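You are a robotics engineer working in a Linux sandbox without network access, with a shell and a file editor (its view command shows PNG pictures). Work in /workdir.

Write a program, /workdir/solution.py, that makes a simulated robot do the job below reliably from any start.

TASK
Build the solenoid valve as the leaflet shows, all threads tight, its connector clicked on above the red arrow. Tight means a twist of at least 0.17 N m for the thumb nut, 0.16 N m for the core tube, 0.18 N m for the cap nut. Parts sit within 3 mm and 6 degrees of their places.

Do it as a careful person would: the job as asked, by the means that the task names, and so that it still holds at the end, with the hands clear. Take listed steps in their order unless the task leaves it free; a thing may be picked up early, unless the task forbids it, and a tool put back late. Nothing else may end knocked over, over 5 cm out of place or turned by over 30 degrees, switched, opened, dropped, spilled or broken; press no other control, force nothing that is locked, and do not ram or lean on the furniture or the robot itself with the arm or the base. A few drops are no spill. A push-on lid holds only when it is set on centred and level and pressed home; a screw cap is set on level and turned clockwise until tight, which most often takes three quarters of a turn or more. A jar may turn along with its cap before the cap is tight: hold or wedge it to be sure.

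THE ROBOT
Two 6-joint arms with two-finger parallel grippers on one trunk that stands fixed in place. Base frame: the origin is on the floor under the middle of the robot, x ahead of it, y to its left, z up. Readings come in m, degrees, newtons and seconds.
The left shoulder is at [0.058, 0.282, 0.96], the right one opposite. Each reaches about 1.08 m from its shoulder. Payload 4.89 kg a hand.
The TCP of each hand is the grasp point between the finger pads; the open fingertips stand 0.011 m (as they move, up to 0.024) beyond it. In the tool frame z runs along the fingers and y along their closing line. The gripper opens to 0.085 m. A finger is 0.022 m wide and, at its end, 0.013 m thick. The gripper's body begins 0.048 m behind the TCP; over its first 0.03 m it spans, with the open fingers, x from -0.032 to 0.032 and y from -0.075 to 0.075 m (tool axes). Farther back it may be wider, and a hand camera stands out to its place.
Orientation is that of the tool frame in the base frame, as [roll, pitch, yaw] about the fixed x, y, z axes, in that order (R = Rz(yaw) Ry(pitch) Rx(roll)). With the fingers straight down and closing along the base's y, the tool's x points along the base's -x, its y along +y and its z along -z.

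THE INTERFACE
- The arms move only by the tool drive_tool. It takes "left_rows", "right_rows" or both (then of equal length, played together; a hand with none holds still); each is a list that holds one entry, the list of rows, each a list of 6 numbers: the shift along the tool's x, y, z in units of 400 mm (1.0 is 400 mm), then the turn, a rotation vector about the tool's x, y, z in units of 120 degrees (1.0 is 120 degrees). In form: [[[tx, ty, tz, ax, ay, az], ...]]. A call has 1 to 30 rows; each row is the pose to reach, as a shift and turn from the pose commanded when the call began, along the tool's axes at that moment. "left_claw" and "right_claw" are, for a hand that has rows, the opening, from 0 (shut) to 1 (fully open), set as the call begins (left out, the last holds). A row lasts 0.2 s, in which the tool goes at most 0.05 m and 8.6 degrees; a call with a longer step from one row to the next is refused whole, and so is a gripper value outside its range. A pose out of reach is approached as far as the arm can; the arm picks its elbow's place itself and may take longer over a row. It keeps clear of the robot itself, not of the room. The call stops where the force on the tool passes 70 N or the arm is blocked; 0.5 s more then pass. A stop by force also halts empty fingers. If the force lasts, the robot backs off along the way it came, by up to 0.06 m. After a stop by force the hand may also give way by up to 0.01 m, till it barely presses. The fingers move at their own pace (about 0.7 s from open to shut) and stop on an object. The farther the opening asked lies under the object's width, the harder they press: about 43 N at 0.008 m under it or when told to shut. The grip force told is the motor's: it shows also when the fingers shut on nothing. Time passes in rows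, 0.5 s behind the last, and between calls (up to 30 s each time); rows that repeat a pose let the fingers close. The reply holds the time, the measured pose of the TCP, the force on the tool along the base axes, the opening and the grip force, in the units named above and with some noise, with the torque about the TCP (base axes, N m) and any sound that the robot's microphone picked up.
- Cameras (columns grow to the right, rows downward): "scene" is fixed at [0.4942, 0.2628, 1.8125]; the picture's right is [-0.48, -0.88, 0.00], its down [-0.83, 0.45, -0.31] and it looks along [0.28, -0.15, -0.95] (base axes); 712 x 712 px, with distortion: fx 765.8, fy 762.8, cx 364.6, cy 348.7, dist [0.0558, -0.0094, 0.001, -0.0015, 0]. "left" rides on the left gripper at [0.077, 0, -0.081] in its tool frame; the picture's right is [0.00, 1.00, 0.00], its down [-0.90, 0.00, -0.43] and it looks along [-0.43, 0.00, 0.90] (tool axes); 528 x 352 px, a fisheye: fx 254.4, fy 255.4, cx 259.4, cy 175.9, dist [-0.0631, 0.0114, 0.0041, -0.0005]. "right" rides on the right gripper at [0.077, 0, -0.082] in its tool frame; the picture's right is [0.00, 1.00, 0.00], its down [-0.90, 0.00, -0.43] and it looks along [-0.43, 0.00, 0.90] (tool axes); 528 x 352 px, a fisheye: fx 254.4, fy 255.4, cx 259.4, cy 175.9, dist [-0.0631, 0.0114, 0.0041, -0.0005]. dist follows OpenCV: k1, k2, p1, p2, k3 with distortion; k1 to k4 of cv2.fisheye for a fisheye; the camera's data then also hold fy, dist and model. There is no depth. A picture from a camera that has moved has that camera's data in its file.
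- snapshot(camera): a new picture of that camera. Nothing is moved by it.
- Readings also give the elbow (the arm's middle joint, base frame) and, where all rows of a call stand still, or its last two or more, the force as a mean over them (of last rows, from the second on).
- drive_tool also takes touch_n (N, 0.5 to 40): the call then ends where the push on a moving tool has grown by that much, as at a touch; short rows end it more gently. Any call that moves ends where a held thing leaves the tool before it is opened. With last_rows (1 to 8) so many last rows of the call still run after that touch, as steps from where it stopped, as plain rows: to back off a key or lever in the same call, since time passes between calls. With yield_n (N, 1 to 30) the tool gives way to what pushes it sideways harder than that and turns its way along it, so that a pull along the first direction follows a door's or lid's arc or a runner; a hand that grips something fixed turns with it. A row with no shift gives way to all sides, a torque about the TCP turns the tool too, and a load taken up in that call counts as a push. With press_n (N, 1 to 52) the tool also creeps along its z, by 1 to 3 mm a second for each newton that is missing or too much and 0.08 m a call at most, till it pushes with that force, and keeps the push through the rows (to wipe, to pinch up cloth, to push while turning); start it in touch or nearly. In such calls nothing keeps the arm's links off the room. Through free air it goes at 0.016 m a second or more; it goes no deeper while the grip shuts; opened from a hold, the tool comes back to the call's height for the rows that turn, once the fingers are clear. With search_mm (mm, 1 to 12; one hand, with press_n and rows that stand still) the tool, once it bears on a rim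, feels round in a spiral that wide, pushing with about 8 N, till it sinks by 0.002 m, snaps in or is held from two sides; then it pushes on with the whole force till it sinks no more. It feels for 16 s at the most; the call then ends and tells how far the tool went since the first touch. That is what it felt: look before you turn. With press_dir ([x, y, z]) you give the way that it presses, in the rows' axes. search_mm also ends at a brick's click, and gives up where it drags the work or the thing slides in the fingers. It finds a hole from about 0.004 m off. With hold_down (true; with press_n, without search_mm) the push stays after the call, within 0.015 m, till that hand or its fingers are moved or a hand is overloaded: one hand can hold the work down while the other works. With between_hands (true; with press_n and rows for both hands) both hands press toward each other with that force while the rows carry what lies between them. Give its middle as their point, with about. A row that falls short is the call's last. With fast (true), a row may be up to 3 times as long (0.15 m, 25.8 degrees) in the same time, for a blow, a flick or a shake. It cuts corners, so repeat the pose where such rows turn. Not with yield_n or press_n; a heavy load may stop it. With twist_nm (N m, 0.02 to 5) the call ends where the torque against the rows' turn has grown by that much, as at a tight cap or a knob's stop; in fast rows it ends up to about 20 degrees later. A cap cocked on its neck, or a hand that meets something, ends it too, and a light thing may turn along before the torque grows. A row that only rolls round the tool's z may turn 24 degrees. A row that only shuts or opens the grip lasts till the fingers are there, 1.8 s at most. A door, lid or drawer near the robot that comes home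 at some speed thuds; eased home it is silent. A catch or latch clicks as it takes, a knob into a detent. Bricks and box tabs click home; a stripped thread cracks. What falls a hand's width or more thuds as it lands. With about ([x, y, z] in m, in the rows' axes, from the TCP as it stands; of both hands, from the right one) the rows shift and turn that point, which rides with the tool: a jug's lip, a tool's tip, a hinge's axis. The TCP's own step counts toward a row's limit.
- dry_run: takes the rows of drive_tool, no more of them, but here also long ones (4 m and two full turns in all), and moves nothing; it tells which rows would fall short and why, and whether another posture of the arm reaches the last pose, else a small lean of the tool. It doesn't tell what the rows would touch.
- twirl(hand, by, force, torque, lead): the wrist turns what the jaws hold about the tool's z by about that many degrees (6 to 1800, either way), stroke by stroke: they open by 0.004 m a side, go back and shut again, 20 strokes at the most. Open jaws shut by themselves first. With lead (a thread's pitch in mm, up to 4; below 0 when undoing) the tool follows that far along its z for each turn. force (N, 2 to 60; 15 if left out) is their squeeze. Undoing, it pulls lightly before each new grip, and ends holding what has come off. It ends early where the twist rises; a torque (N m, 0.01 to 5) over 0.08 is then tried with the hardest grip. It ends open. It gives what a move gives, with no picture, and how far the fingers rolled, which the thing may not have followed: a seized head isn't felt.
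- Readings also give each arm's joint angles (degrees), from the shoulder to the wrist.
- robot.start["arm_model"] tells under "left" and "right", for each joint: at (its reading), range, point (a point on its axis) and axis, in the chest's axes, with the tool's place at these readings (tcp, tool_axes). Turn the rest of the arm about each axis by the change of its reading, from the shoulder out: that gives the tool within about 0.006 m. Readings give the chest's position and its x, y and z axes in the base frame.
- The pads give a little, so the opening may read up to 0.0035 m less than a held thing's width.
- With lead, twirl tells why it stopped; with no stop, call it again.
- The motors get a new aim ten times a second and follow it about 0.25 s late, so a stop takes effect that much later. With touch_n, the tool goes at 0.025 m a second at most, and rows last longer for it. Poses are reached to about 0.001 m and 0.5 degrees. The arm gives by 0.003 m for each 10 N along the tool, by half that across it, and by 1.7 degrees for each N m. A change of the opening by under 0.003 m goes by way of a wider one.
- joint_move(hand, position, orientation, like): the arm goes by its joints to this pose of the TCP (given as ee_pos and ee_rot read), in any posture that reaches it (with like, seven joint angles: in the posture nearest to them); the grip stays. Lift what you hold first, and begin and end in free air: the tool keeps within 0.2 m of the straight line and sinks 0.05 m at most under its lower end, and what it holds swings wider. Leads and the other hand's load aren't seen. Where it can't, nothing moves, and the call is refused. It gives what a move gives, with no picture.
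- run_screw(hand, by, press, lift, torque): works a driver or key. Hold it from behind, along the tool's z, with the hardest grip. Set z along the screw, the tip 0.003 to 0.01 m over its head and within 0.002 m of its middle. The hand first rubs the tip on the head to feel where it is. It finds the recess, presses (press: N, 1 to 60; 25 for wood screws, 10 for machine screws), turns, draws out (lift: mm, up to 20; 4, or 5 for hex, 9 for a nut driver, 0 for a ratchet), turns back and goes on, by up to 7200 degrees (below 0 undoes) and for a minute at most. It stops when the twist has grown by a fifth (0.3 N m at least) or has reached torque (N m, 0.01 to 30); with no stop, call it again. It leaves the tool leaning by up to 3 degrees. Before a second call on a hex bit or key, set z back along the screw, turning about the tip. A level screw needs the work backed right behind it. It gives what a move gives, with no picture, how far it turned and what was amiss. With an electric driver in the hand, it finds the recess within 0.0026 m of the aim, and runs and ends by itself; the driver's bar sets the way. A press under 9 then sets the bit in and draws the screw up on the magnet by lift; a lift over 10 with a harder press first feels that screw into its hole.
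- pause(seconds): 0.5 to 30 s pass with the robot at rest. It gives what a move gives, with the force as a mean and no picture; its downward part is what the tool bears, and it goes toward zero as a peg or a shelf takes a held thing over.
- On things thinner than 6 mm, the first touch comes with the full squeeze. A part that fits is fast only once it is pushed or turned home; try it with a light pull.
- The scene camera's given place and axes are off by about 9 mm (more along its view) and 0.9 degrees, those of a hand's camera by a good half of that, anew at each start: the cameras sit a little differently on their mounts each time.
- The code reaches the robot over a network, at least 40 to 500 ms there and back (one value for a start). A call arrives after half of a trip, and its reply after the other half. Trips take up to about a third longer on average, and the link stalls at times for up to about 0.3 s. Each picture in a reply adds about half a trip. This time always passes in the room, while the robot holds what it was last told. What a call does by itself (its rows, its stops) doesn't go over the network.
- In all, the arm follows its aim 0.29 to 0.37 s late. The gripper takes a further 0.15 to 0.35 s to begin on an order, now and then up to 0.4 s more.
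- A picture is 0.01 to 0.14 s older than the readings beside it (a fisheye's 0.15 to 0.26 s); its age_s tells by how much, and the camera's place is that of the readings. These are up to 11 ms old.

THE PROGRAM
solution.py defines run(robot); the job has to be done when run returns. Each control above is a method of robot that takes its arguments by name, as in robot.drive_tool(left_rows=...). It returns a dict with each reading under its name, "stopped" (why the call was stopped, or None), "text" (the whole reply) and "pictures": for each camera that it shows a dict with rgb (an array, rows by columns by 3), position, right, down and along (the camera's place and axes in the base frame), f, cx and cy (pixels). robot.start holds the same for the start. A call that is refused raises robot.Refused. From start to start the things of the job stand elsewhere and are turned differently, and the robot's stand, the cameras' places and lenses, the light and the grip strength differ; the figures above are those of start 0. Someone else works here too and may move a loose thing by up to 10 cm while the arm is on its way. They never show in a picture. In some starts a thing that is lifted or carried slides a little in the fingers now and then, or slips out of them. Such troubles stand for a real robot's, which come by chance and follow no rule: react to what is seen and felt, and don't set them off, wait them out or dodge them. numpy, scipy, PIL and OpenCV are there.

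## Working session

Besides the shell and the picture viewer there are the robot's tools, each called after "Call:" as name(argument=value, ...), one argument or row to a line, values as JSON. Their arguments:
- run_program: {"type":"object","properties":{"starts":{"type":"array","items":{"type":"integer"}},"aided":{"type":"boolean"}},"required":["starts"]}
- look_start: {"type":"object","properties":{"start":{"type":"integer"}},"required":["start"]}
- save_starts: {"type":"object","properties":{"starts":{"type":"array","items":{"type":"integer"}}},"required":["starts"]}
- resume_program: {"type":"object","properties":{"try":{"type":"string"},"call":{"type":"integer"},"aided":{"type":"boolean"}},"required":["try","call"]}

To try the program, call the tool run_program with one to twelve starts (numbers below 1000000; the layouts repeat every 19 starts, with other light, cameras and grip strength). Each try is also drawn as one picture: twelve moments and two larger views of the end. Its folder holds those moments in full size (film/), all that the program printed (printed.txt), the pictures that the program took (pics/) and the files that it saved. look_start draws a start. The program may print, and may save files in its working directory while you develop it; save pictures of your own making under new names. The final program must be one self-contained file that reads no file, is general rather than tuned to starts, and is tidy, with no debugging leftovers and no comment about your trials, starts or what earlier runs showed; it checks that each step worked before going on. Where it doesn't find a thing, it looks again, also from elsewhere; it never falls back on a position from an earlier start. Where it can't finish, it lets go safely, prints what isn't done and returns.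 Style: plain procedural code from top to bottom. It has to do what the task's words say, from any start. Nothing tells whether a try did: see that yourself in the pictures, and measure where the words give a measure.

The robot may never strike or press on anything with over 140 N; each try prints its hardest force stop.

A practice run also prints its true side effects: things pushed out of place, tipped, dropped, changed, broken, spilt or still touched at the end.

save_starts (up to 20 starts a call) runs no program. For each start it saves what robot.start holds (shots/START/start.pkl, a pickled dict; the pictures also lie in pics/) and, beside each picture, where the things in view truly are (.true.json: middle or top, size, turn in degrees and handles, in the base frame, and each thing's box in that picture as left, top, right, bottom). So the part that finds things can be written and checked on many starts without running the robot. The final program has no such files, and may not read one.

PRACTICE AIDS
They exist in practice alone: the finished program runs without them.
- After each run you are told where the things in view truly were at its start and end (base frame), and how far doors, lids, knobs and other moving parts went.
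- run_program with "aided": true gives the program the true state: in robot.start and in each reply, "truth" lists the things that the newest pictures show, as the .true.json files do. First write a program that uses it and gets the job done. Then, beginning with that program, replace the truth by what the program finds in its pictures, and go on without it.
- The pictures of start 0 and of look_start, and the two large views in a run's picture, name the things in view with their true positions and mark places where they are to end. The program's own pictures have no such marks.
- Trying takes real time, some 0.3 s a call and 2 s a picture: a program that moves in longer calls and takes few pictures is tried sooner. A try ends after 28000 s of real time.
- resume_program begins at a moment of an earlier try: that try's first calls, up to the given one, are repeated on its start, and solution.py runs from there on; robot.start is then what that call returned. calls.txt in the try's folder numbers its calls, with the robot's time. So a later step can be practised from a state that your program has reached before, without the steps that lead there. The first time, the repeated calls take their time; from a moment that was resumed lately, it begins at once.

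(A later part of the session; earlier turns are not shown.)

```bash
cd /workdir; cat src/e_hold.py
```

```text
# ---------------------------------------------------------------- taking and setting down

def grip_prism(part):
    return SHAPES[part.name][GRIPS[part.name][0] if tilt_of(part.pose) < 15 else 0]


def grip_width(part):
    return 2 * grip_prism(part)[3 if part.name in ('valve body', 'bonnet') else 2]


def grip_yaws(part):
    """The tool's yaws at which the fingers close squarely on a part."""
    axis = part.pose[:3, 2]
    if not is_round(grip_prism(part)):
        across = part.pose[:3, 1 if part.name in ('valve body', 'bonnet') else 0]
    elif abs(axis[2]) < 0.97:
        across = np.cross(axis, (0, 0, 1))
    else:
        return np.arange(-220, 221, 10)
    return math.degrees(math.atan2(across[1], across[0])) + np.arange(-450, 451, 180) if abs(across[2]) < 0.2 else []


def grip_at(part, yaw, lean, turn=0):
    """The best stance of this yaw and lean to hold a part, and how good a hold it is. With turn, the part is to be
    set down with the tool leaning so much more: fingertips that then stand out below it make it fall that far."""
    prism, tip = grip_prism(part), tip_reach(grip_width(part))
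    axes = tool_at((0, 0, 0, yaw, lean))[:3, :3]
    corners = np.array([(-11, 0, tip), (11, 0, tip)]) @ axes.T
    points = apply(part.pose, cloud(SHAPES[part.name], 3))
    lowest = points[:, 2].min() + (GRIPS[part.name][1] if tilt_of(part.pose) < 15 else 1.8)
    line = apply(part.pose, np.outer(np.arange(prism[5], prism[6], 0.5), (0, 0, 1)))
    places = np.r_[line.mean(0)[:2], lowest - corners[:, 2].min()] + np.outer(np.arange(-50, 51), heading(yaw))

    def on_pads(points, edge):
        local = (points - places[:, None]) @ axes
        return (abs(local[..., 0]) < 11 + edge) & (local[..., 2] < tip + edge) & (local[..., 2] > tip - 37), local
    touching, local = on_pads(line, -0.5)
    worth = np.minimum(touching.sum(1) / 2, 9) - 0.2 * abs((local[..., 0] * touching).sum(1) / (touching.sum(1) + 1e-6))
    worth -= 0.3 * np.maximum(abs(np.arange(-50, 51) + tip * math.sin(math.radians(lean))) - 12, 0)
    wider = abs((points - line[0]) @ axes[:, 1]) > grip_width(part) / 2 + 1.2
    worth[on_pads(points[wider], 0)[0].any(1)] = -99
    if turn:
        up = axes @ tool_at((0, 0, 0, yaw, lean + turn))[2, :3]
        worth -= 0.7 * np.maximum((points @ up).min() + 1.8 - ((places[:, None] + corners) @ up).min(1), 0)
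    return np.r_[places[worth.argmax()], yaw, lean], worth.max()


def opening_for(part):
    return grip_width(part) + 11


def examine(hand, part, stance):
    """Looks closely at a part from over a stance, to make sure of what it is and to learn just how it lies."""
    place, shape = np.r_[middle_of(part)[:2], S.level[hand]], SHAPES[part.name]
    over = stance + (0, 0, max(prism[6] for prism in shape) / 2 + 12, 0, 0)
    above = over + np.r_[77 * heading(stance[3]), 0, 0]
    if stance[4] or room(hand, above + (0, 0, 40, 0, 0), 85, terrain()) < 8:
        above = over + np.r_[-45 * heading(bearing(hand, stance)), 0, 0] + (0, 0, 20, 0, 0)
    views = [view_from(hand, above)]
    travel(hand, over, min(85, opening_for(part) + 25))
    views.append(look(hand))
    for thing in S.things:
        for view in views:
            mask = (silhouette(view, shape_of(thing), thing.pose) > view.fingers)
            if thing is not part and in_sight(view, middle_of(thing))[1] and mask.sum() > 60 and view.mat[mask].mean() > 0.8:
                raise Trouble(f'the {thing.name} is not where it was')
    rests = rest_poses(part.name)
    found = [match(views, shape, place, [rest], 12) for rest in rests[:None if S.disturbed else 1]]
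    score, pose = max(found, key=lambda f: f[0] * (1.15 if f[0] and abs(tilt_of(f[1]) - tilt_of(part.pose)) < 10 else 1))
    rivals = {name: match(views, SHAPES[name], place, [np.eye(4)], 12)[0] for name in {s.name for s in STEPS[S.done:]}
              if name != part.name and abs(SHAPES[name][0][2] - shape[0][2]) < 3}
    note('examined', part.name, [round(f[0], 2) for f in found], {n: round(v, 2) for n, v in rivals.items()})
    if score < 0.18 or max(rivals.values(), default=0) > 1.25 * score:
        S.ruled_out.append((part.name, place))
        raise Trouble(f'the {part.name} is not where it seemed to be')
    part.pose = fit(views, shape, pose, (2, 2, 0, 0, 0, 0 if is_round(shape[0]) and tilt_of(pose) < 5 else 3), (1, 0.7, 0.7))
    note('found', part.name, part.pose[:3, 3], round(yaw_of(part.pose), 1), round(tilt_of(part.pose)))


def take(hand, part, stance):
    """Goes down round a part and grips it."""
    width = grip_width(part)
    travel(hand, stance + (0, 0, 6, 0, 0), opening_for(part))
    centre(hand, np.zeros(3), stance, 1.0)
    shift(hand, (0, 0, stance[2] - tool(hand)[2, 3]), 5, touch_n=5)
    if tool(hand)[2, 3] > stance[2] + 2.5:
        raise Trouble(f'the fingers met something at the {part.name}')
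    set_fingers(hand, width - 9)
    part.in_tool, part.width = inv(tool(hand)) @ part.pose, gap(hand)
    part.in_tool[1, 3] = 0
    note('held', part.name, part.in_tool[:3, 3], gap(hand), S.last[hand + '_finger_force'])
    if not -3.5 < gap(hand) - width < 2.5:
        set_fingers(hand, opening_for(part))
        raise Trouble(f'the {part.name} is not gripped as meant')
    S.held[hand] = part


def let_go(hand):
    """Takes the weight off the fingers and opens them."""
    part, S.held[hand] = S.held[hand], None
    if force(hand)[2] > 3:
        shift(hand, (0, 0, 0.3 * force(hand)[2]))
    part.pose = tool(hand) @ part.in_tool
    set_fingers(hand, part.width + 9)


def free_spots(part, builders):
    """Places with room for a part, the handiest first: near to it, and in good reach of an arm that can build it."""
    free = cv2.distanceTransform(np.uint8(heights([part]) == 0), cv2.DIST_L2, 5)[::10, ::10] * CELL
    spots = GROUND[::10, ::10] + (0, 0, S.table)
    x, y, width, depth = S.area
    need = max(prism[2] for prism in SHAPES[part.name]) + 28
    good = (free > need) & (spots[..., 0] > x + 30) & (abs(spots[..., 1] - y - depth / 2) < depth / 2)
    good[good] = [any(wrist_joints(hand, np.r_[spot + (0, 0, 90), 0, 0], 35) is not None for hand in builders)
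                  for spot in spots[good]]
    cost = norm(spots - middle_of(part)) - 5 * np.minimum(free, need + 30) + 3 * np.maximum(x + 110 - spots[..., 0], 0)
    return spots[good][cost[good].argsort()]


def plan_set_down(hand, part, lean, spots, maps):
    """A stance of this lean that brings a held part down on one of the spots."""
    yaw_now = stance_of(hand)[3] if S.held[hand] else part.grip[3]
    for least in (12, 4):
        for spot in spots[:120:3]:
            for yaw in yaw_now + np.array([0, 30, -30, 60, -60, 90, -90, 130, -130, 180, -180]):
                axes = tool_at((0, 0, 0, yaw, lean))
                points = apply(axes @ part.in_tool, cloud(SHAPES[part.name], 3))
                tips = apply(axes, np.array([(x, 0, tip_reach(part.width)) for x in (-11, 11)]))
                sink = min(points[:, 2].min(), tips[:, 2].min() - 1.5)
                stance = np.r_[spot - np.r_[points.mean(0)[:2], sink], yaw, lean]
                if wrist_joints(hand, stance, 5) is not None and room(hand, stance, part.width + 9, maps) >= least:
                    return stance
    return None


def set_down(hand, stance):
    """Carries the held part to a stance and lets it go there, once the bench bears it."""
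    part = S.held[hand]
    travel(hand, stance + (0, 0, 10, 0, 0))
    shift(hand, (0, 0, stance[2] - 1 - tool(hand)[2, 3]), 3, touch_n=4)
    check_grip(hand)
    note('set down', part.name, tool(hand)[2, 3] - stance[2])
    let_go(hand)
    rest = min(rest_poses(part.name), key=lambda pose: abs(tilt_of(pose) - tilt_of(part.pose)))
    if tilt_of(part.pose) < 50:
        part.pose = frame(np.r_[middle_of(part)[:2], S.table], (0, 0, yaw_of(part.pose)))
    part.pose[2, 3] += S.table - apply(part.pose, cloud(SHAPES[part.name], 3))[:, 2].min()


def plan_restage(part, builders, hands=HANDS):
    """A hand, a grip and a stance to set down at, that leave a part nearer to upright and in a builder's reach."""
    maps, spots, tilt = terrain([part]), free_spots(part, builders), tilt_of(part.pose)
    points = cloud(SHAPES[part.name], 3)
    tipping = math.degrees(math.atan2(points[points[:, 2] < 1, 0].max(), points[:, 2].mean()))
    goals = [(0, 0)] if tilt < 15 else [(0, 0), (tipping / 3, 2), (tipping * 0.6, 4)] + \
        [(tilt_of(rest), 12) for rest in rest_poses(part.name) if 15 < tilt_of(rest) < tilt - 25]
    offers = []
    for hand in hands:
        for yaw in grip_yaws(part)[::1 if tilt < 175 else 2]:
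            ahead = math.degrees(math.atan2(part.pose[:3, 2] @ heading(yaw), part.pose[2, 2]))
            for turn, cost in [(sign * (abs(ahead) - goal), cost) for goal, cost in goals
                               for sign in ((1, -1) if tilt > 175 else (np.sign(ahead) * (tilt > 15),))]:
                for lean in range(-66, 40, 6) if turn else (0, -15, -25, -35, -43, -50, -57, 15, 28):
                    if -67 < lean + turn < 40:
                        stance, worth = grip_at(part, yaw, lean, turn)
                        space = worth > 1.5 and room(hand, stance, opening_for(part), maps)
                        if space and wrist_joints(hand, stance + (0, 0, 25, 0, 0)) is not None:
                            ease = 4 * (wrist_joints(hand, stance, 8) is not None) - abs(lean) / 15
                            offers.append((worth + 3 * math.log(space) + ease - cost, hand, stance, lean + turn))
    for _, hand, stance, lean in sorted(offers, key=lambda offer: -offer[0])[:12]:
        part.grip, part.in_tool, part.width = stance, inv(tool_at(stance)) @ part.pose, grip_width(part)
        goal = plan_set_down(hand, part, lean, spots, maps)
        if goal is not None:
            return hand, stance, goal
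    raise Trouble(f'no way to take hold of the {part.name}')
```

```bash
cd /workdir; cat src/f_build.py
```

```text
# ---------------------------------------------------------------- building

def place_of(step, valve):
    return valve @ frame((step.x, step.y, step.seat))


def work_stance(step, valve, yaw, height):
    """The upright stance with the fingertips at this height over the bench, at a step's place."""
    return np.r_[place_of(step, valve)[:2, 3], valve[2, 3] + height + 24, yaw, 0]


def builders(step, valve, spare=3):
    """The arms that reach a step's place with the fingers straight down."""
    height = max(step.mouth, 60, 136 * (step.mouth > 110 or step.y != 0)) + 15 + GRIPS[step.name][1]
    return [hand for hand in HANDS if wrist_joints(hand, work_stance(step, valve, 0, height), spare) is not None]


def bring_valve_in_reach():
    """Drags the valve the least way that brings all its places into the reach of an arm."""
    for _ in range(4):
        valve, maps = S.valve, terrain([S.valve])
        if all(builders(step, valve.pose) for step in STEPS[S.done:]):
            return
        moves = sorted(((far, way, turn) for far in range(10, 130, 6) for way in range(110, 251, 10)
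                        for turn in range(-24, 25, 8)), key=lambda move: move[0] + abs(move[2]) / 2 + 40 * (move[0] > 45))
        grips = [(hand, grip_at(valve, yaw, lean)[0]) for lean in (0, -15, 15, -30, 28)
                 for hand in HANDS for yaw in grip_yaws(valve)]
        grips = [(hand, stance) for hand, stance in grips
                 if wrist_joints(hand, stance + (0, 0, 50, 0, 0), 3) is not None and room(hand, stance, 70, maps)]
        for far, way, turn in moves:
            place = valve.pose[:3, 3]
            change = [frame(place + share * far * heading(way), (0, 0, share * turn)) @ frame(-place)
                      for share in (0.25, 0.5, 0.75, 1)]
            if all(builders(step, change[-1] @ valve.pose, 7) for step in STEPS[S.done:]) and \
                    not any(maps[4][cells(apply(c @ valve.pose, cloud(shape_of(valve), 4)))].any() for c in change):
                drags = [(hand, stance, np.r_[apply(change[-1], stance[:3]), stance[3] + turn, stance[4]])
                         for hand, stance in grips]
                drags = [drag for drag in drags if room(drag[0], drag[2], 70, maps)]
                if drags:
                    break
        else:
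            raise Trouble('no way to bring the valve into reach')
        hand, stance, goal = drags[0]
        note('drag', hand, far, way, turn, stance)
        sight_valve(hand)
        take(hand, valve, stance)
        follow(hand, resampled(np.array([stance_of(hand), goal]), 3, 1.5))
        let_go(hand)
        S.sighted, S.views = {}, {}
        sight_valve(hand)
    raise Trouble('the valve does not come into reach')


def plan_build(part, step, hands):
    """A hand, a grip and a yaw at the valve that take an upright part straight to its place; or None."""
    at_part, at_valve, offers = terrain([part]), terrain([part, S.valve]), []
    square = not is_round(SHAPES[part.name][0])
    for hand in hands if tilt_of(part.pose) < 15 else ():
        valve = S.sighted.get(hand, S.valve.pose)
        facing = bearing(hand, valve[:3, 3]) + 9 * SIDE[hand]
        fits = lru_cache(None)(lambda yaw: room(hand, work_stance(step, valve, yaw, step.stop + GRIPS[part.name][1]),
                                                grip_width(part) + 14, at_valve))
        stance = grip_at(part, 0, 0)[0]
        for yaw in grip_yaws(part):
            stance = np.r_[stance[:3], yaw, 0]
            space = wrist_joints(hand, stance + (0, 0, 50, 0, 0), 3) is not None and \
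                room(hand, stance, opening_for(part), at_part)
            turn = yaw_of(valve) - yaw_of(part.pose)
            ends = yaw + turn + np.arange(-720, 721, 180 if part.name == 'bonnet' else 360) if square else \
                round(facing, -1) + np.arange(-60, 61, 30)
            for end in ends if space else ():
                if abs(end - facing) < 163 and fits(end):
                    effort = abs(yaw - stance_of(hand)[3]) / 150 + abs(end - yaw) / 200 + abs(end - facing) / 300
                    reach = max(apart(stance, S.shoulder[hand]), apart(valve[:3, 3], S.shoulder[hand]))
                    offers.append((math.log(min(space, 12) * min(fits(end), 12)) - effort - reach / 200, hand, stance, end))
    return max(offers, key=lambda offer: offer[0])[1:] if offers else None


def fetch(step):
    """Takes the step's part, first standing it up or moving it nearer if need be. Gives the hand and its yaw to be."""
    hands, examined = builders(step, S.valve.pose), None
    part = min((thing for thing in S.things if thing.name == step.name), default=None,
               key=lambda thing: (plan_build(thing, step, hands) is None, apart(thing.pose[:3, 3], S.valve.pose[:3, 3])))
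    if part is None:
        raise Trouble(f'the {step.name} has not been seen')
    for _ in range(10):
        plan = examined and plan_build(part, step, [examined] if examined in hands else []) or plan_build(part, step, hands)
        hand, stance, end = plan or plan_restage(part, hands)
        note('plan', part.name, 'build' if plan else 'restage', hand, stance, end)
        if plan:
            sight_valve(hand)
        if examined != hand:
            examine(hand, part, stance)
            examined = hand
            continue
        take(hand, part, stance)
        if plan:
            return hand, end
        set_down(hand, end)
        examined = None
    raise Trouble(f'the {step.name} can not be brought to the valve')


def foot(hand):
    """Where the held part's foot is; its height counts from the bench."""
    return (tool(hand) @ S.held[hand].in_tool)[:3, 3] - (0, 0, S.level[hand])


def check_hold(hand, view):
    """Sees how the part sits in the fingers now, for it may have slid."""
    part = S.held[hand]
    shape, meant = SHAPES[part.name], tool(hand) @ part.in_tool
    profile = [support([view], shape, frame((0, 0, -slid)) @ meant) for slid in np.arange(-3, 12, 0.5)]
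    slid = np.argmax(profile) / 2 - 3
    pose = fit([view], shape, frame((0, 0, -slid)) @ meant, (0, 0, 1, 0, 0, 0 if is_round(shape[0]) else 2), (1.5, 1, 0.7))
    note('hold', part.name, 'slid %.1f' % (meant[2, 3] - pose[2, 3]), 'yaw %.1f' % wrap(yaw_of(pose) - yaw_of(meant)),
         'sup %.2f %.2f' % (profile[6], max(profile)))
    if max(profile) < profile[6] + 0.08 or abs(meant[2, 3] - pose[2, 3]) < 1.5:
        pose[2, 3] = meant[2, 3]
    part.in_tool = inv(tool(hand)) @ pose


def check_valve(hand, view):
    """Makes sure that the valve still stands where it was sighted."""
    part, shape = S.held[hand], shape_of(S.valve)
    cover = [(SHAPES[part.name], tool(hand) @ part.in_tool)]
    pose = fit([view], shape, S.sighted[hand], (2, 2, 0, 0, 0, 2), (3, 2, 1, 0.7), cover)
    moved = inv(S.sighted[hand]) @ pose
    note('valve', moved[:2, 3], 'yaw %.2f' % yaw_of(moved), 'sup %.2f' % support([view], shape, pose, cover))
    if support([view], shape, pose, cover) < 0.25 or norm(moved[:2, 3]) > 2.5 or abs(yaw_of(moved)) > 2:
        raise Trouble('the valve is not where it was')


def aim(hand, step, within):
    """Brings the held part over its place, turned as it has to be."""
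    part, place = S.held[hand], place_of(step, S.sighted[hand])
    if not is_round(SHAPES[part.name][0]):
        turn = wrap(yaw_of(place) - yaw_of(tool(hand) @ part.in_tool), 180)
        if abs(turn) > 0.25:
            drive(hand, [frame(turn=(0, 0, -turn))] * 2)
    centre(hand, part.in_tool[:3, 3], place[:3, 3], within)


def insert(hand, step):
    """Lowers the held part into its place, feeling for the way in where it meets a rim."""
    part = S.held[hand]
    for attempt in range(4):
        view = look(hand)
        check_hold(hand, view)
        check_valve(hand, view)
        aim(hand, step, 1.2)
        shift(hand, (0, 0, step.mouth + 3 - foot(hand)[2]), 4, touch_n=4)
        aim(hand, step, 0.4)
        off = foot(hand) - place_of(step, S.sighted[hand])[:3, 3]
        shift(hand, (0, 0, step.stop - 2.5 - foot(hand)[2]), 3, touch_n=4)
        note('down', part.name, 'aimed', off[:2], 'at', (foot(hand) - place_of(step, S.sighted[hand])[:3, 3])[:2], 'over stop %.1f' % (foot(hand)[2] - step.stop), force(hand))
        for _ in range(2):
            if foot(hand)[2] > step.stop + 1.5:
                drive(hand, [np.eye(4)] * 12, press_n=7, search_mm=2.5)
                note('searched', (foot(hand) - place_of(step, S.sighted[hand])[:3, 3])[:2], 'over stop %.1f' % (foot(hand)[2] - step.stop), force(hand), S.last['stopped'])
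        check_grip(hand)
        if foot(hand)[2] < step.stop + 1.5:
            return
        shift(hand, (0, 0, step.mouth + 12 - foot(hand)[2]), 4)
    raise Trouble(f'the {part.name} does not go in')


def screw(hand, step):
    """Turns the part that sits on its thread until it is tight."""
    let_go(hand)
    goal, rolled = work_stance(step, S.sighted[hand], 0, step.tips), 0
    for _ in range(round((step.stop - step.seat) / PITCH) + 6):
        if abs(goal[2] - tool(hand)[2, 3]) > 0.9:
            shift(hand, (0, 0, goal[2] - tool(hand)[2, 3]))
        centre(hand, np.zeros(3), goal, 0.6)
        S.last = S.robot.twirl(hand=hand, by=360, lead=PITCH, torque=TIGHT)
        rolled += S.last.get('fingers rolled', 0)
        if S.last['stopped']:
            break
    note('screwed', step.name, rolled, S.last['stopped'])
    if 'torque asked for' not in (S.last['stopped'] or ''):
        set_fingers(hand, max(gap(hand), 40))
        raise Trouble(f'the {step.name} does not get tight')


def click(hand, step):
    """Presses the held connector home."""
    for push in (14, 22):
        drive(hand, [np.eye(4)] * 8, press_n=push)
        note('pressed', push, foot(hand)[2] - step.seat, force(hand), 'heard' in S.last['text'])
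        if 'snap' in S.last['text'] or 'click' in S.last['text']:
            break
    let_go(hand)


def inspect(hand, step):
    """The pose in which the step's part really sits on the valve, and how sure that is."""
    shape, place = SHAPES[step.name], place_of(step, S.sighted[hand])
    S.things.append(new_thing(step.name, place))
    stance, cover = stance_of(hand), [(shape_of(S.valve), S.sighted[hand])]
    facing = bearing(hand, stance)
    travel(hand, stance, 85)
    views = [look(hand), view_from(hand, stance + np.r_[35 * heading(stance[3]), 0, 0] + (0, 0, 0, -80 if stance[3] > facing else 80, 0))]
    S.things.pop()
    tries = [fit(views, shape, frame((0, 0, high)) @ place, (1.5, 1.5, 2, 2, 2, 0 if is_round(shape[0]) else 2), (2, 1.5, 1, 0.7), cover)
             for high in (0, 3, 6, 10, 15, 20)]
    scores = [support(views, shape, pose, cover) for pose in tries]
    pose = tries[int(np.argmax(np.array(scores) - np.r_[0, [0.05] * 5]))]
    off = inv(place) @ pose
    note('inspected', step.name, off[:3, 3], 'tilt %.1f yaw %.1f' % (tilt_of(off), yaw_of(off)), np.array(scores))
    return pose, max(scores)


def build(step):
    bring_valve_in_reach()
    hand, yaw = fetch(step)
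    part = S.held[hand]
    travel(hand, work_stance(step, S.sighted[hand], yaw, step.mouth + 10 + GRIPS[step.name][1]))
    insert(hand, step)
    S.things = [thing for thing in S.things if thing is not part]
    if step.tips:
        screw(hand, step)
    elif step.y:
        click(hand, step)
    else:
        let_go(hand)
    inspect(hand, step)
    S.valve.extra += tuple((x + step.x, y + step.y, hx, hy, corner, z0 + step.seat, z1 + step.seat, sign)
                           for x, y, hx, hy, corner, z0, z1, sign in SHAPES[step.name] if sign > 0 or z1 > 25)


def make_safe():
    """Sets down what a hand still holds, and takes both hands up."""
    for hand in HANDS:
        part = S.held[hand]
        try:
            if part is S.valve:
                let_go(hand)
            elif part:
                check_grip(hand)
                shift(hand, (0, 0, 12), 4)
                lean = stance_of(hand)[4]
                goal = plan_set_down(hand, part, lean, free_spots(part, [hand]), terrain([part]))
                if goal is not None:
                    set_down(hand, goal)
        except Trouble as trouble:
            print('While setting down:', trouble)
        if S.held[hand]:
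            let_go(hand)
        if tool(hand)[2, 3] < S.table + 170:
            shift(hand, (0, 0, min(70, S.table + 175 - tool(hand)[2, 3])), 15)


def run(robot):
    chest = np.array(robot.start['chest position'])
    vars(S).update(robot=robot, last=robot.start, table=740, wall=-900, done=0, sweeps=0, things=[], ruled_out=[], area=None,
                   sighted={}, level={}, views={}, calibrated=False, disturbed=False,
                   valve=new_thing('valve body', None), held=dict.fromkeys(HANDS), mount={h: np.eye(4) for h in HANDS},
                   shoulder={h: 1000 * (chest + robot.start['arm_model'][h]['point'][0]) for h in HANDS},
                   clutter=np.float32(np.clip(1.9 * (GROUND[..., 0] - 900), 80, 280)))
    troubles, surveyed = 0, False
    while S.done < len(STEPS) and troubles < 5 and S.last['t'] < 3600:
        step = STEPS[S.done]
        try:
            if not surveyed:
                survey(step.name)
            surveyed = True
            build(step)
            S.done, troubles = S.done + 1, 0
        except (Trouble, robot.Refused) as trouble:
            note('TROUBLE', step.name, trouble)
            troubles, surveyed, S.disturbed = troubles + 1, False, True
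            make_safe()
    for hand in HANDS:
        travel(hand, parking(hand))
    print('Not done: ' + ', '.join(step.name for step in STEPS[S.done:]) if STEPS[S.done:] else 'The valve is built.')
```

```bash
cd /workdir; ls; ls dev runs* tmp/set 2>/dev/null | head -150; cat dev/rec.py dev/mk.sh dev/ed.py dev/score.py dev/sets.py dev/mkset.py
```

```text
dev
pics
runs
shots
solution.py
src
start0
tmp
dev:
base.py
cal0.npy
cal1.py
cal2.py
cam.py
ed.py
ex1.py
ex2.py
ex3.py
ex4.py
geo.pkl
geo.py
holds.py
lg.sh
load.py
mk.sh
mkset.py
mock.py
mot.py
notes.sh
peek.py
plan_test.py
proto.py
rec.py
replay.py
score.py
sets.py
showscore.py
surv.py
t1.py
t2.py
t3.py
tools.py
vis.py

runs:
002_start6
003_start0
004_start0
005_start0
006_start0
007_start0
008_start0
009_start0
010_start4
011_start23
011_start4
012_start0
012_start1
012_start3
012_start4
013_start0
013_start13
013_start16
013_start2
014_start0
014_start13
014_start16
014_start2
015_start0
015_start13
015_start16
015_start2

tmp/set:
015_start0_0006.pkl
015_start0_0247.pkl
015_start0_0305.pkl
015_start0_0398.pkl
015_start0_0480.pkl
015_start0_0525.pkl
015_start0_0570.pkl
015_start0_0616.pkl
015_start13_0006.pkl
015_start13_0036.pkl
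015_start13_0101.pkl
015_start13_0203.pkl
015_start13_0234.pkl
015_start16_0006.pkl
015_start16_0070.pkl
015_start16_0105.pkl
015_start16_0154.pkl
015_start16_0184.pkl
015_start16_0215.pkl
015_start16_0245.pkl
015_start16_0275.pkl
015_start16_0306.pkl
015_start16_0336.pkl
015_start2_0006.pkl
015_start2_0124.pkl
015_start2_0155.pkl
015_start2_0185.pkl
015_start2_0216.pkl


# ---- development recorder
import pickle as _pickle, time as _time, traceback as _tb
np.set_printoptions(precision=2, suppress=True, linewidth=200)
OUT = None
class Spy:
    def __init__(self, robot, live=True):
        self.r = robot; self.start = robot.start; self.Refused = robot.Refused; self.n = 0; self.truth = robot.start.get('truth'); self.live = live
        self.cpu = _time.process_time(); self.log = open('log.txt' if live else '/workdir/tmp/replay.txt', 'w', buffering=1)
        self.keep('start', {}, robot.start)
    def keep(self, name, kw, r):
        if self.live:
            r = dict(r)
            r['pictures'] = {c: dict(p, rgb=cv2.imencode('.png', p['rgb'])[1]) for c, p in (r.get('pictures') or {}).items()}
            with open('calls.pkl', 'ab') as f: _pickle.dump((name, kw, r), f)
    def __getattr__(self, name):
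        def call(**kw):
            self.n += 1
            if self.n > 3000 or S.last['t'] > 5200: raise SystemExit('budget')
            cpu = _time.process_time() - self.cpu
            kw = PROVOKE(self, name, kw)
            try:
                r = getattr(self.r, name)(**kw)
            except self.Refused as e:
                self.keep(name, kw, {'refused': str(e)}); print(self.n, name, 'REFUSED', e, file=self.log)
                raise
            self.keep(name, kw, r)
            self.cpu = _time.process_time()
            if name == 'snapshot':
                self.truth = r.get('truth')
                print(self.n, S.last['t'], 'snap', kw['camera'][0], 'cpu %.1f' % cpu if cpu > 1 else '', file=self.log)
            else:
                hs = [h for h in HANDS if h + '_rows' in kw or kw.get('hand') == h] or HANDS
                for h in hs:
                    extra = [l for l in r['text'].split('\n') if not l.startswith(('t:', 'left_', 'right_', 'chest', 'left joints', 'right joints'))]
                    rows = kw.get(h + '_rows')
                    print(self.n, r['t'], name[:5], h[0], {k: (round(v, 3) if isinstance(v, float) else v) for k, v in kw.items() if 'rows' not in k and k != 'hand'} or '', '' if rows is None else '%d %s' % (len(rows[0]), np.round(np.array(rows[0][-1]) * ([400] * 3 + [120] * 3), 1)),
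                          '->', np.round(np.array(r[h + '_ee_pos']) * 1000, 1), r[h + '_ee_rot'], 'F', r.get(h + '_mean force') or r[h + '_contact_force'], 'T', r[h + '_wrist_torque'], 'g', round(r[h + '_finger_gap'] * 1000, 1), r[h + '_finger_force'], ' | '.join(extra), 'cpu %.1f' % cpu if cpu > 1 else '', file=self.log)
            return r
        return call
def PROVOKE(spy, name, kw): return kw
def _true(name, place):
    name = {'bonnet': 'valve bonnet', 'coil': 'valve coil'}.get(name, name)
    out = []
    for t in S.robot.truth or ():
        if t['name'] == name:
            off = {'connector': 5.5, 'valve coil': 13.5}.get(name, 0)
            p = apply(frame(np.r_[np.array(t['centre'][:2]) * 1000, t['foot_top_z'][0] * 1000], (0, 0, t['yaw'])), np.array([0, off, 0.]))
            out.append((apart(p, place), '<true %s yaw %.0f tilt %.0f>' % (np.round(p, 0), t['yaw'], t['tilt'])))
    return min(out)[1] if out else ''
def note(*a):
    extra = ''
    if a[0] in ('seen', 'found'): extra = _true(a[1], a[3 if a[0] == 'seen' else 2])
    elif a[0] in ('calibrated', 'sighted'): extra = _true('valve body', a[2])
    elif a[0] in ('inspected', 'hold'): extra = _true(a[1], place_of(STEPS[S.done], S.valve.pose)[:3, 3])
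    text = ' '.join(str(round(float(x), 2)) if isinstance(x, (float, np.floating)) else str(x) for x in a)
    print('# [%d %.0fs]' % (S.robot.n, S.last['t']), text, extra, file=S.robot.log)
    if OUT: OUT(a, text + ' ' + extra)
_run = run
def run(robot):
    try:
        _run(Spy(robot))
    except BaseException:
        _tb.print_exc(file=S.robot.log); print(_tb.format_exc()[-700:])
#!/bin/bash
cd /workdir; cat src/*.py dev/rec.py "$@" > solution.py; python3 -m py_compile solution.py && wc -l solution.py; rm -rf __pycache__
def sub(f, a, b, n=1):
    f = f if '/' in f else __import__('glob').glob('/workdir/src/%s*' % f)[0]
    s = open(f).read(); assert s.count(a) >= 1, (f, a)
    assert n == 0 or s.count(a) == 1, ('ambiguous', a)
    open(f, 'w').write(s.replace(a, b))
def fn(f, name, text):
    """Replaces a whole top-level function."""
    import re
    f = __import__('glob').glob('/workdir/src/%s*' % f)[0]
    s = open(f).read(); m = re.search(r'^def %s\(.*?(?=^\S|\Z)' % name, s[s.index('def %s(' % name):].replace('def', 'def', 1), re.S | re.M) 
    i = s.index('\ndef %s(' % name) + 1
    m = re.search(r'\n\n\n(?=\S)', s[i:]); j = i + m.start() if m else len(s.rstrip('\n'))
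    new = text.strip('\n')
    open(f, 'w').write(s[:i] + new + s[j:] if new else s[:i].rstrip('\n') + s[j:])
import sys; sys.path.insert(0,'/workdir/dev')
from sets import *
for f in sys.argv[1:]:
    views,loose=open_set(f); t0=time.time(); out=[]
    for place,radius in lumps(*ground_cover(views,[S.valve])):
        ch=nearest(views,place,4)
        if not ch: continue
        d,t=min(((apart(place,np.array(t['centre'])*1000)-max(t['size'][:2])*500,t) for t in loose),key=lambda x:x[0]); true=nm(t) if d<6 else None
        sc={}
        for name in could_be(ch,place,{s.name for s in STEPS}):
            wide, long = (max(pick(prism[2:4]) for prism in SHAPES[name]) for pick in (min, max))
            rests=rest_poses(name)
            sc[name]=[match(ch,name,place,[r],long-wide+14) for r in rests[:1 if os.environ.get('UP') else None]]
        out.append(dict(f=f,place=place,radius=radius,true=true,truth=t,sc=sc,nv=len(ch)))
    pickle.dump((out,loose),open(f.replace('/set/','/score/'),'wb')); print(f[-20:],len(out),round(time.time()-t0),flush=True)
import sys; sys.path.insert(0,'/workdir/dev')
from surv import *
def open_set(f):
    D=pickle.load(open(f,'rb')); S.mount=D['mount']; S.wall=D['wall']; S.table=740; S.ruled_out=[]
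    views=[view(p) for p in D['pics']]
    body=[t for t in D['truth'] if t['name']=='valve body'][0]; S.valve=new_thing('valve body',truth_pose(body))
    loose=[t for t in D['truth'] if t['foot_top_z'][0]<0.745 and t is not body]
    names=[nm(t) for t in loose]; done=0
    while done<13 and names.count(STEPS[done].name)<[s.name for s in STEPS[done:]].count(STEPS[done].name): done+=1
    S.done=done
    for step in STEPS[:done]:
        S.valve.extra += tuple((x + step.x, y + step.y, hx, hy, corner, z0 + step.seat, z1 + step.seat, sign) for x, y, hx, hy, corner, z0, z1, sign in SHAPES[step.name] if sign > 0 or z1 > 25)
    return views,loose
"""Caches each sweep of these tries with mounts and truth, in tmp/set/."""
import sys; sys.path.insert(0,'/workdir/dev')
from surv import *
os.makedirs('/workdir/tmp/set', exist_ok=True)
for run in sys.argv[1:]:
    P=snaps(run); S.wall=float(notes(run,'wall')[-1][1].split()[1])-55; S.table=740
    T=json.load(open('/workdir/shots/%d/pics/000_scene.true.json'%(int(run.split('start')[1])%19)))['things']
    for n,t in notes(run,'calibrated'):
        h=t.split()[1]; S.mount[h]=np.eye(4)
        seat_camera([view(P[k]) for k in sorted(k for k in P if k<=n)[-8:]],truth_pose(T[0]))
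    ks=sorted(P); high=[k for k in ks]
    i=0
    while i+14<=len(ks):
        seq=[P[k] for k in ks[i:i+14]]
        if [p['cam'] for p in seq]==['left']*7+['right']*7 and all(p['tool'][2,3]>870 for p in seq) and np.ptp([p['tool'][1,3] for p in seq[:7]])>350 and np.ptp([p['tool'][1,3] for p in seq[7:]])>250:
            truth=[]
            for p in seq[::-1]:
                for t in p['truth']:
                    if nm(t) in SHAPES and not any(u['name']==t['name'] and (t['name']!='thumb nut' or math.dist(u['centre'],t['centre'])<0.02) for u in truth): truth.append(t)
            pickle.dump(dict(run=run,pics=seq,mount=dict(S.mount),wall=S.wall,truth=truth),open('/workdir/tmp/set/%s_%04d.pkl'%(run,ks[i]),'wb')); i+=14
        else: i+=1
```

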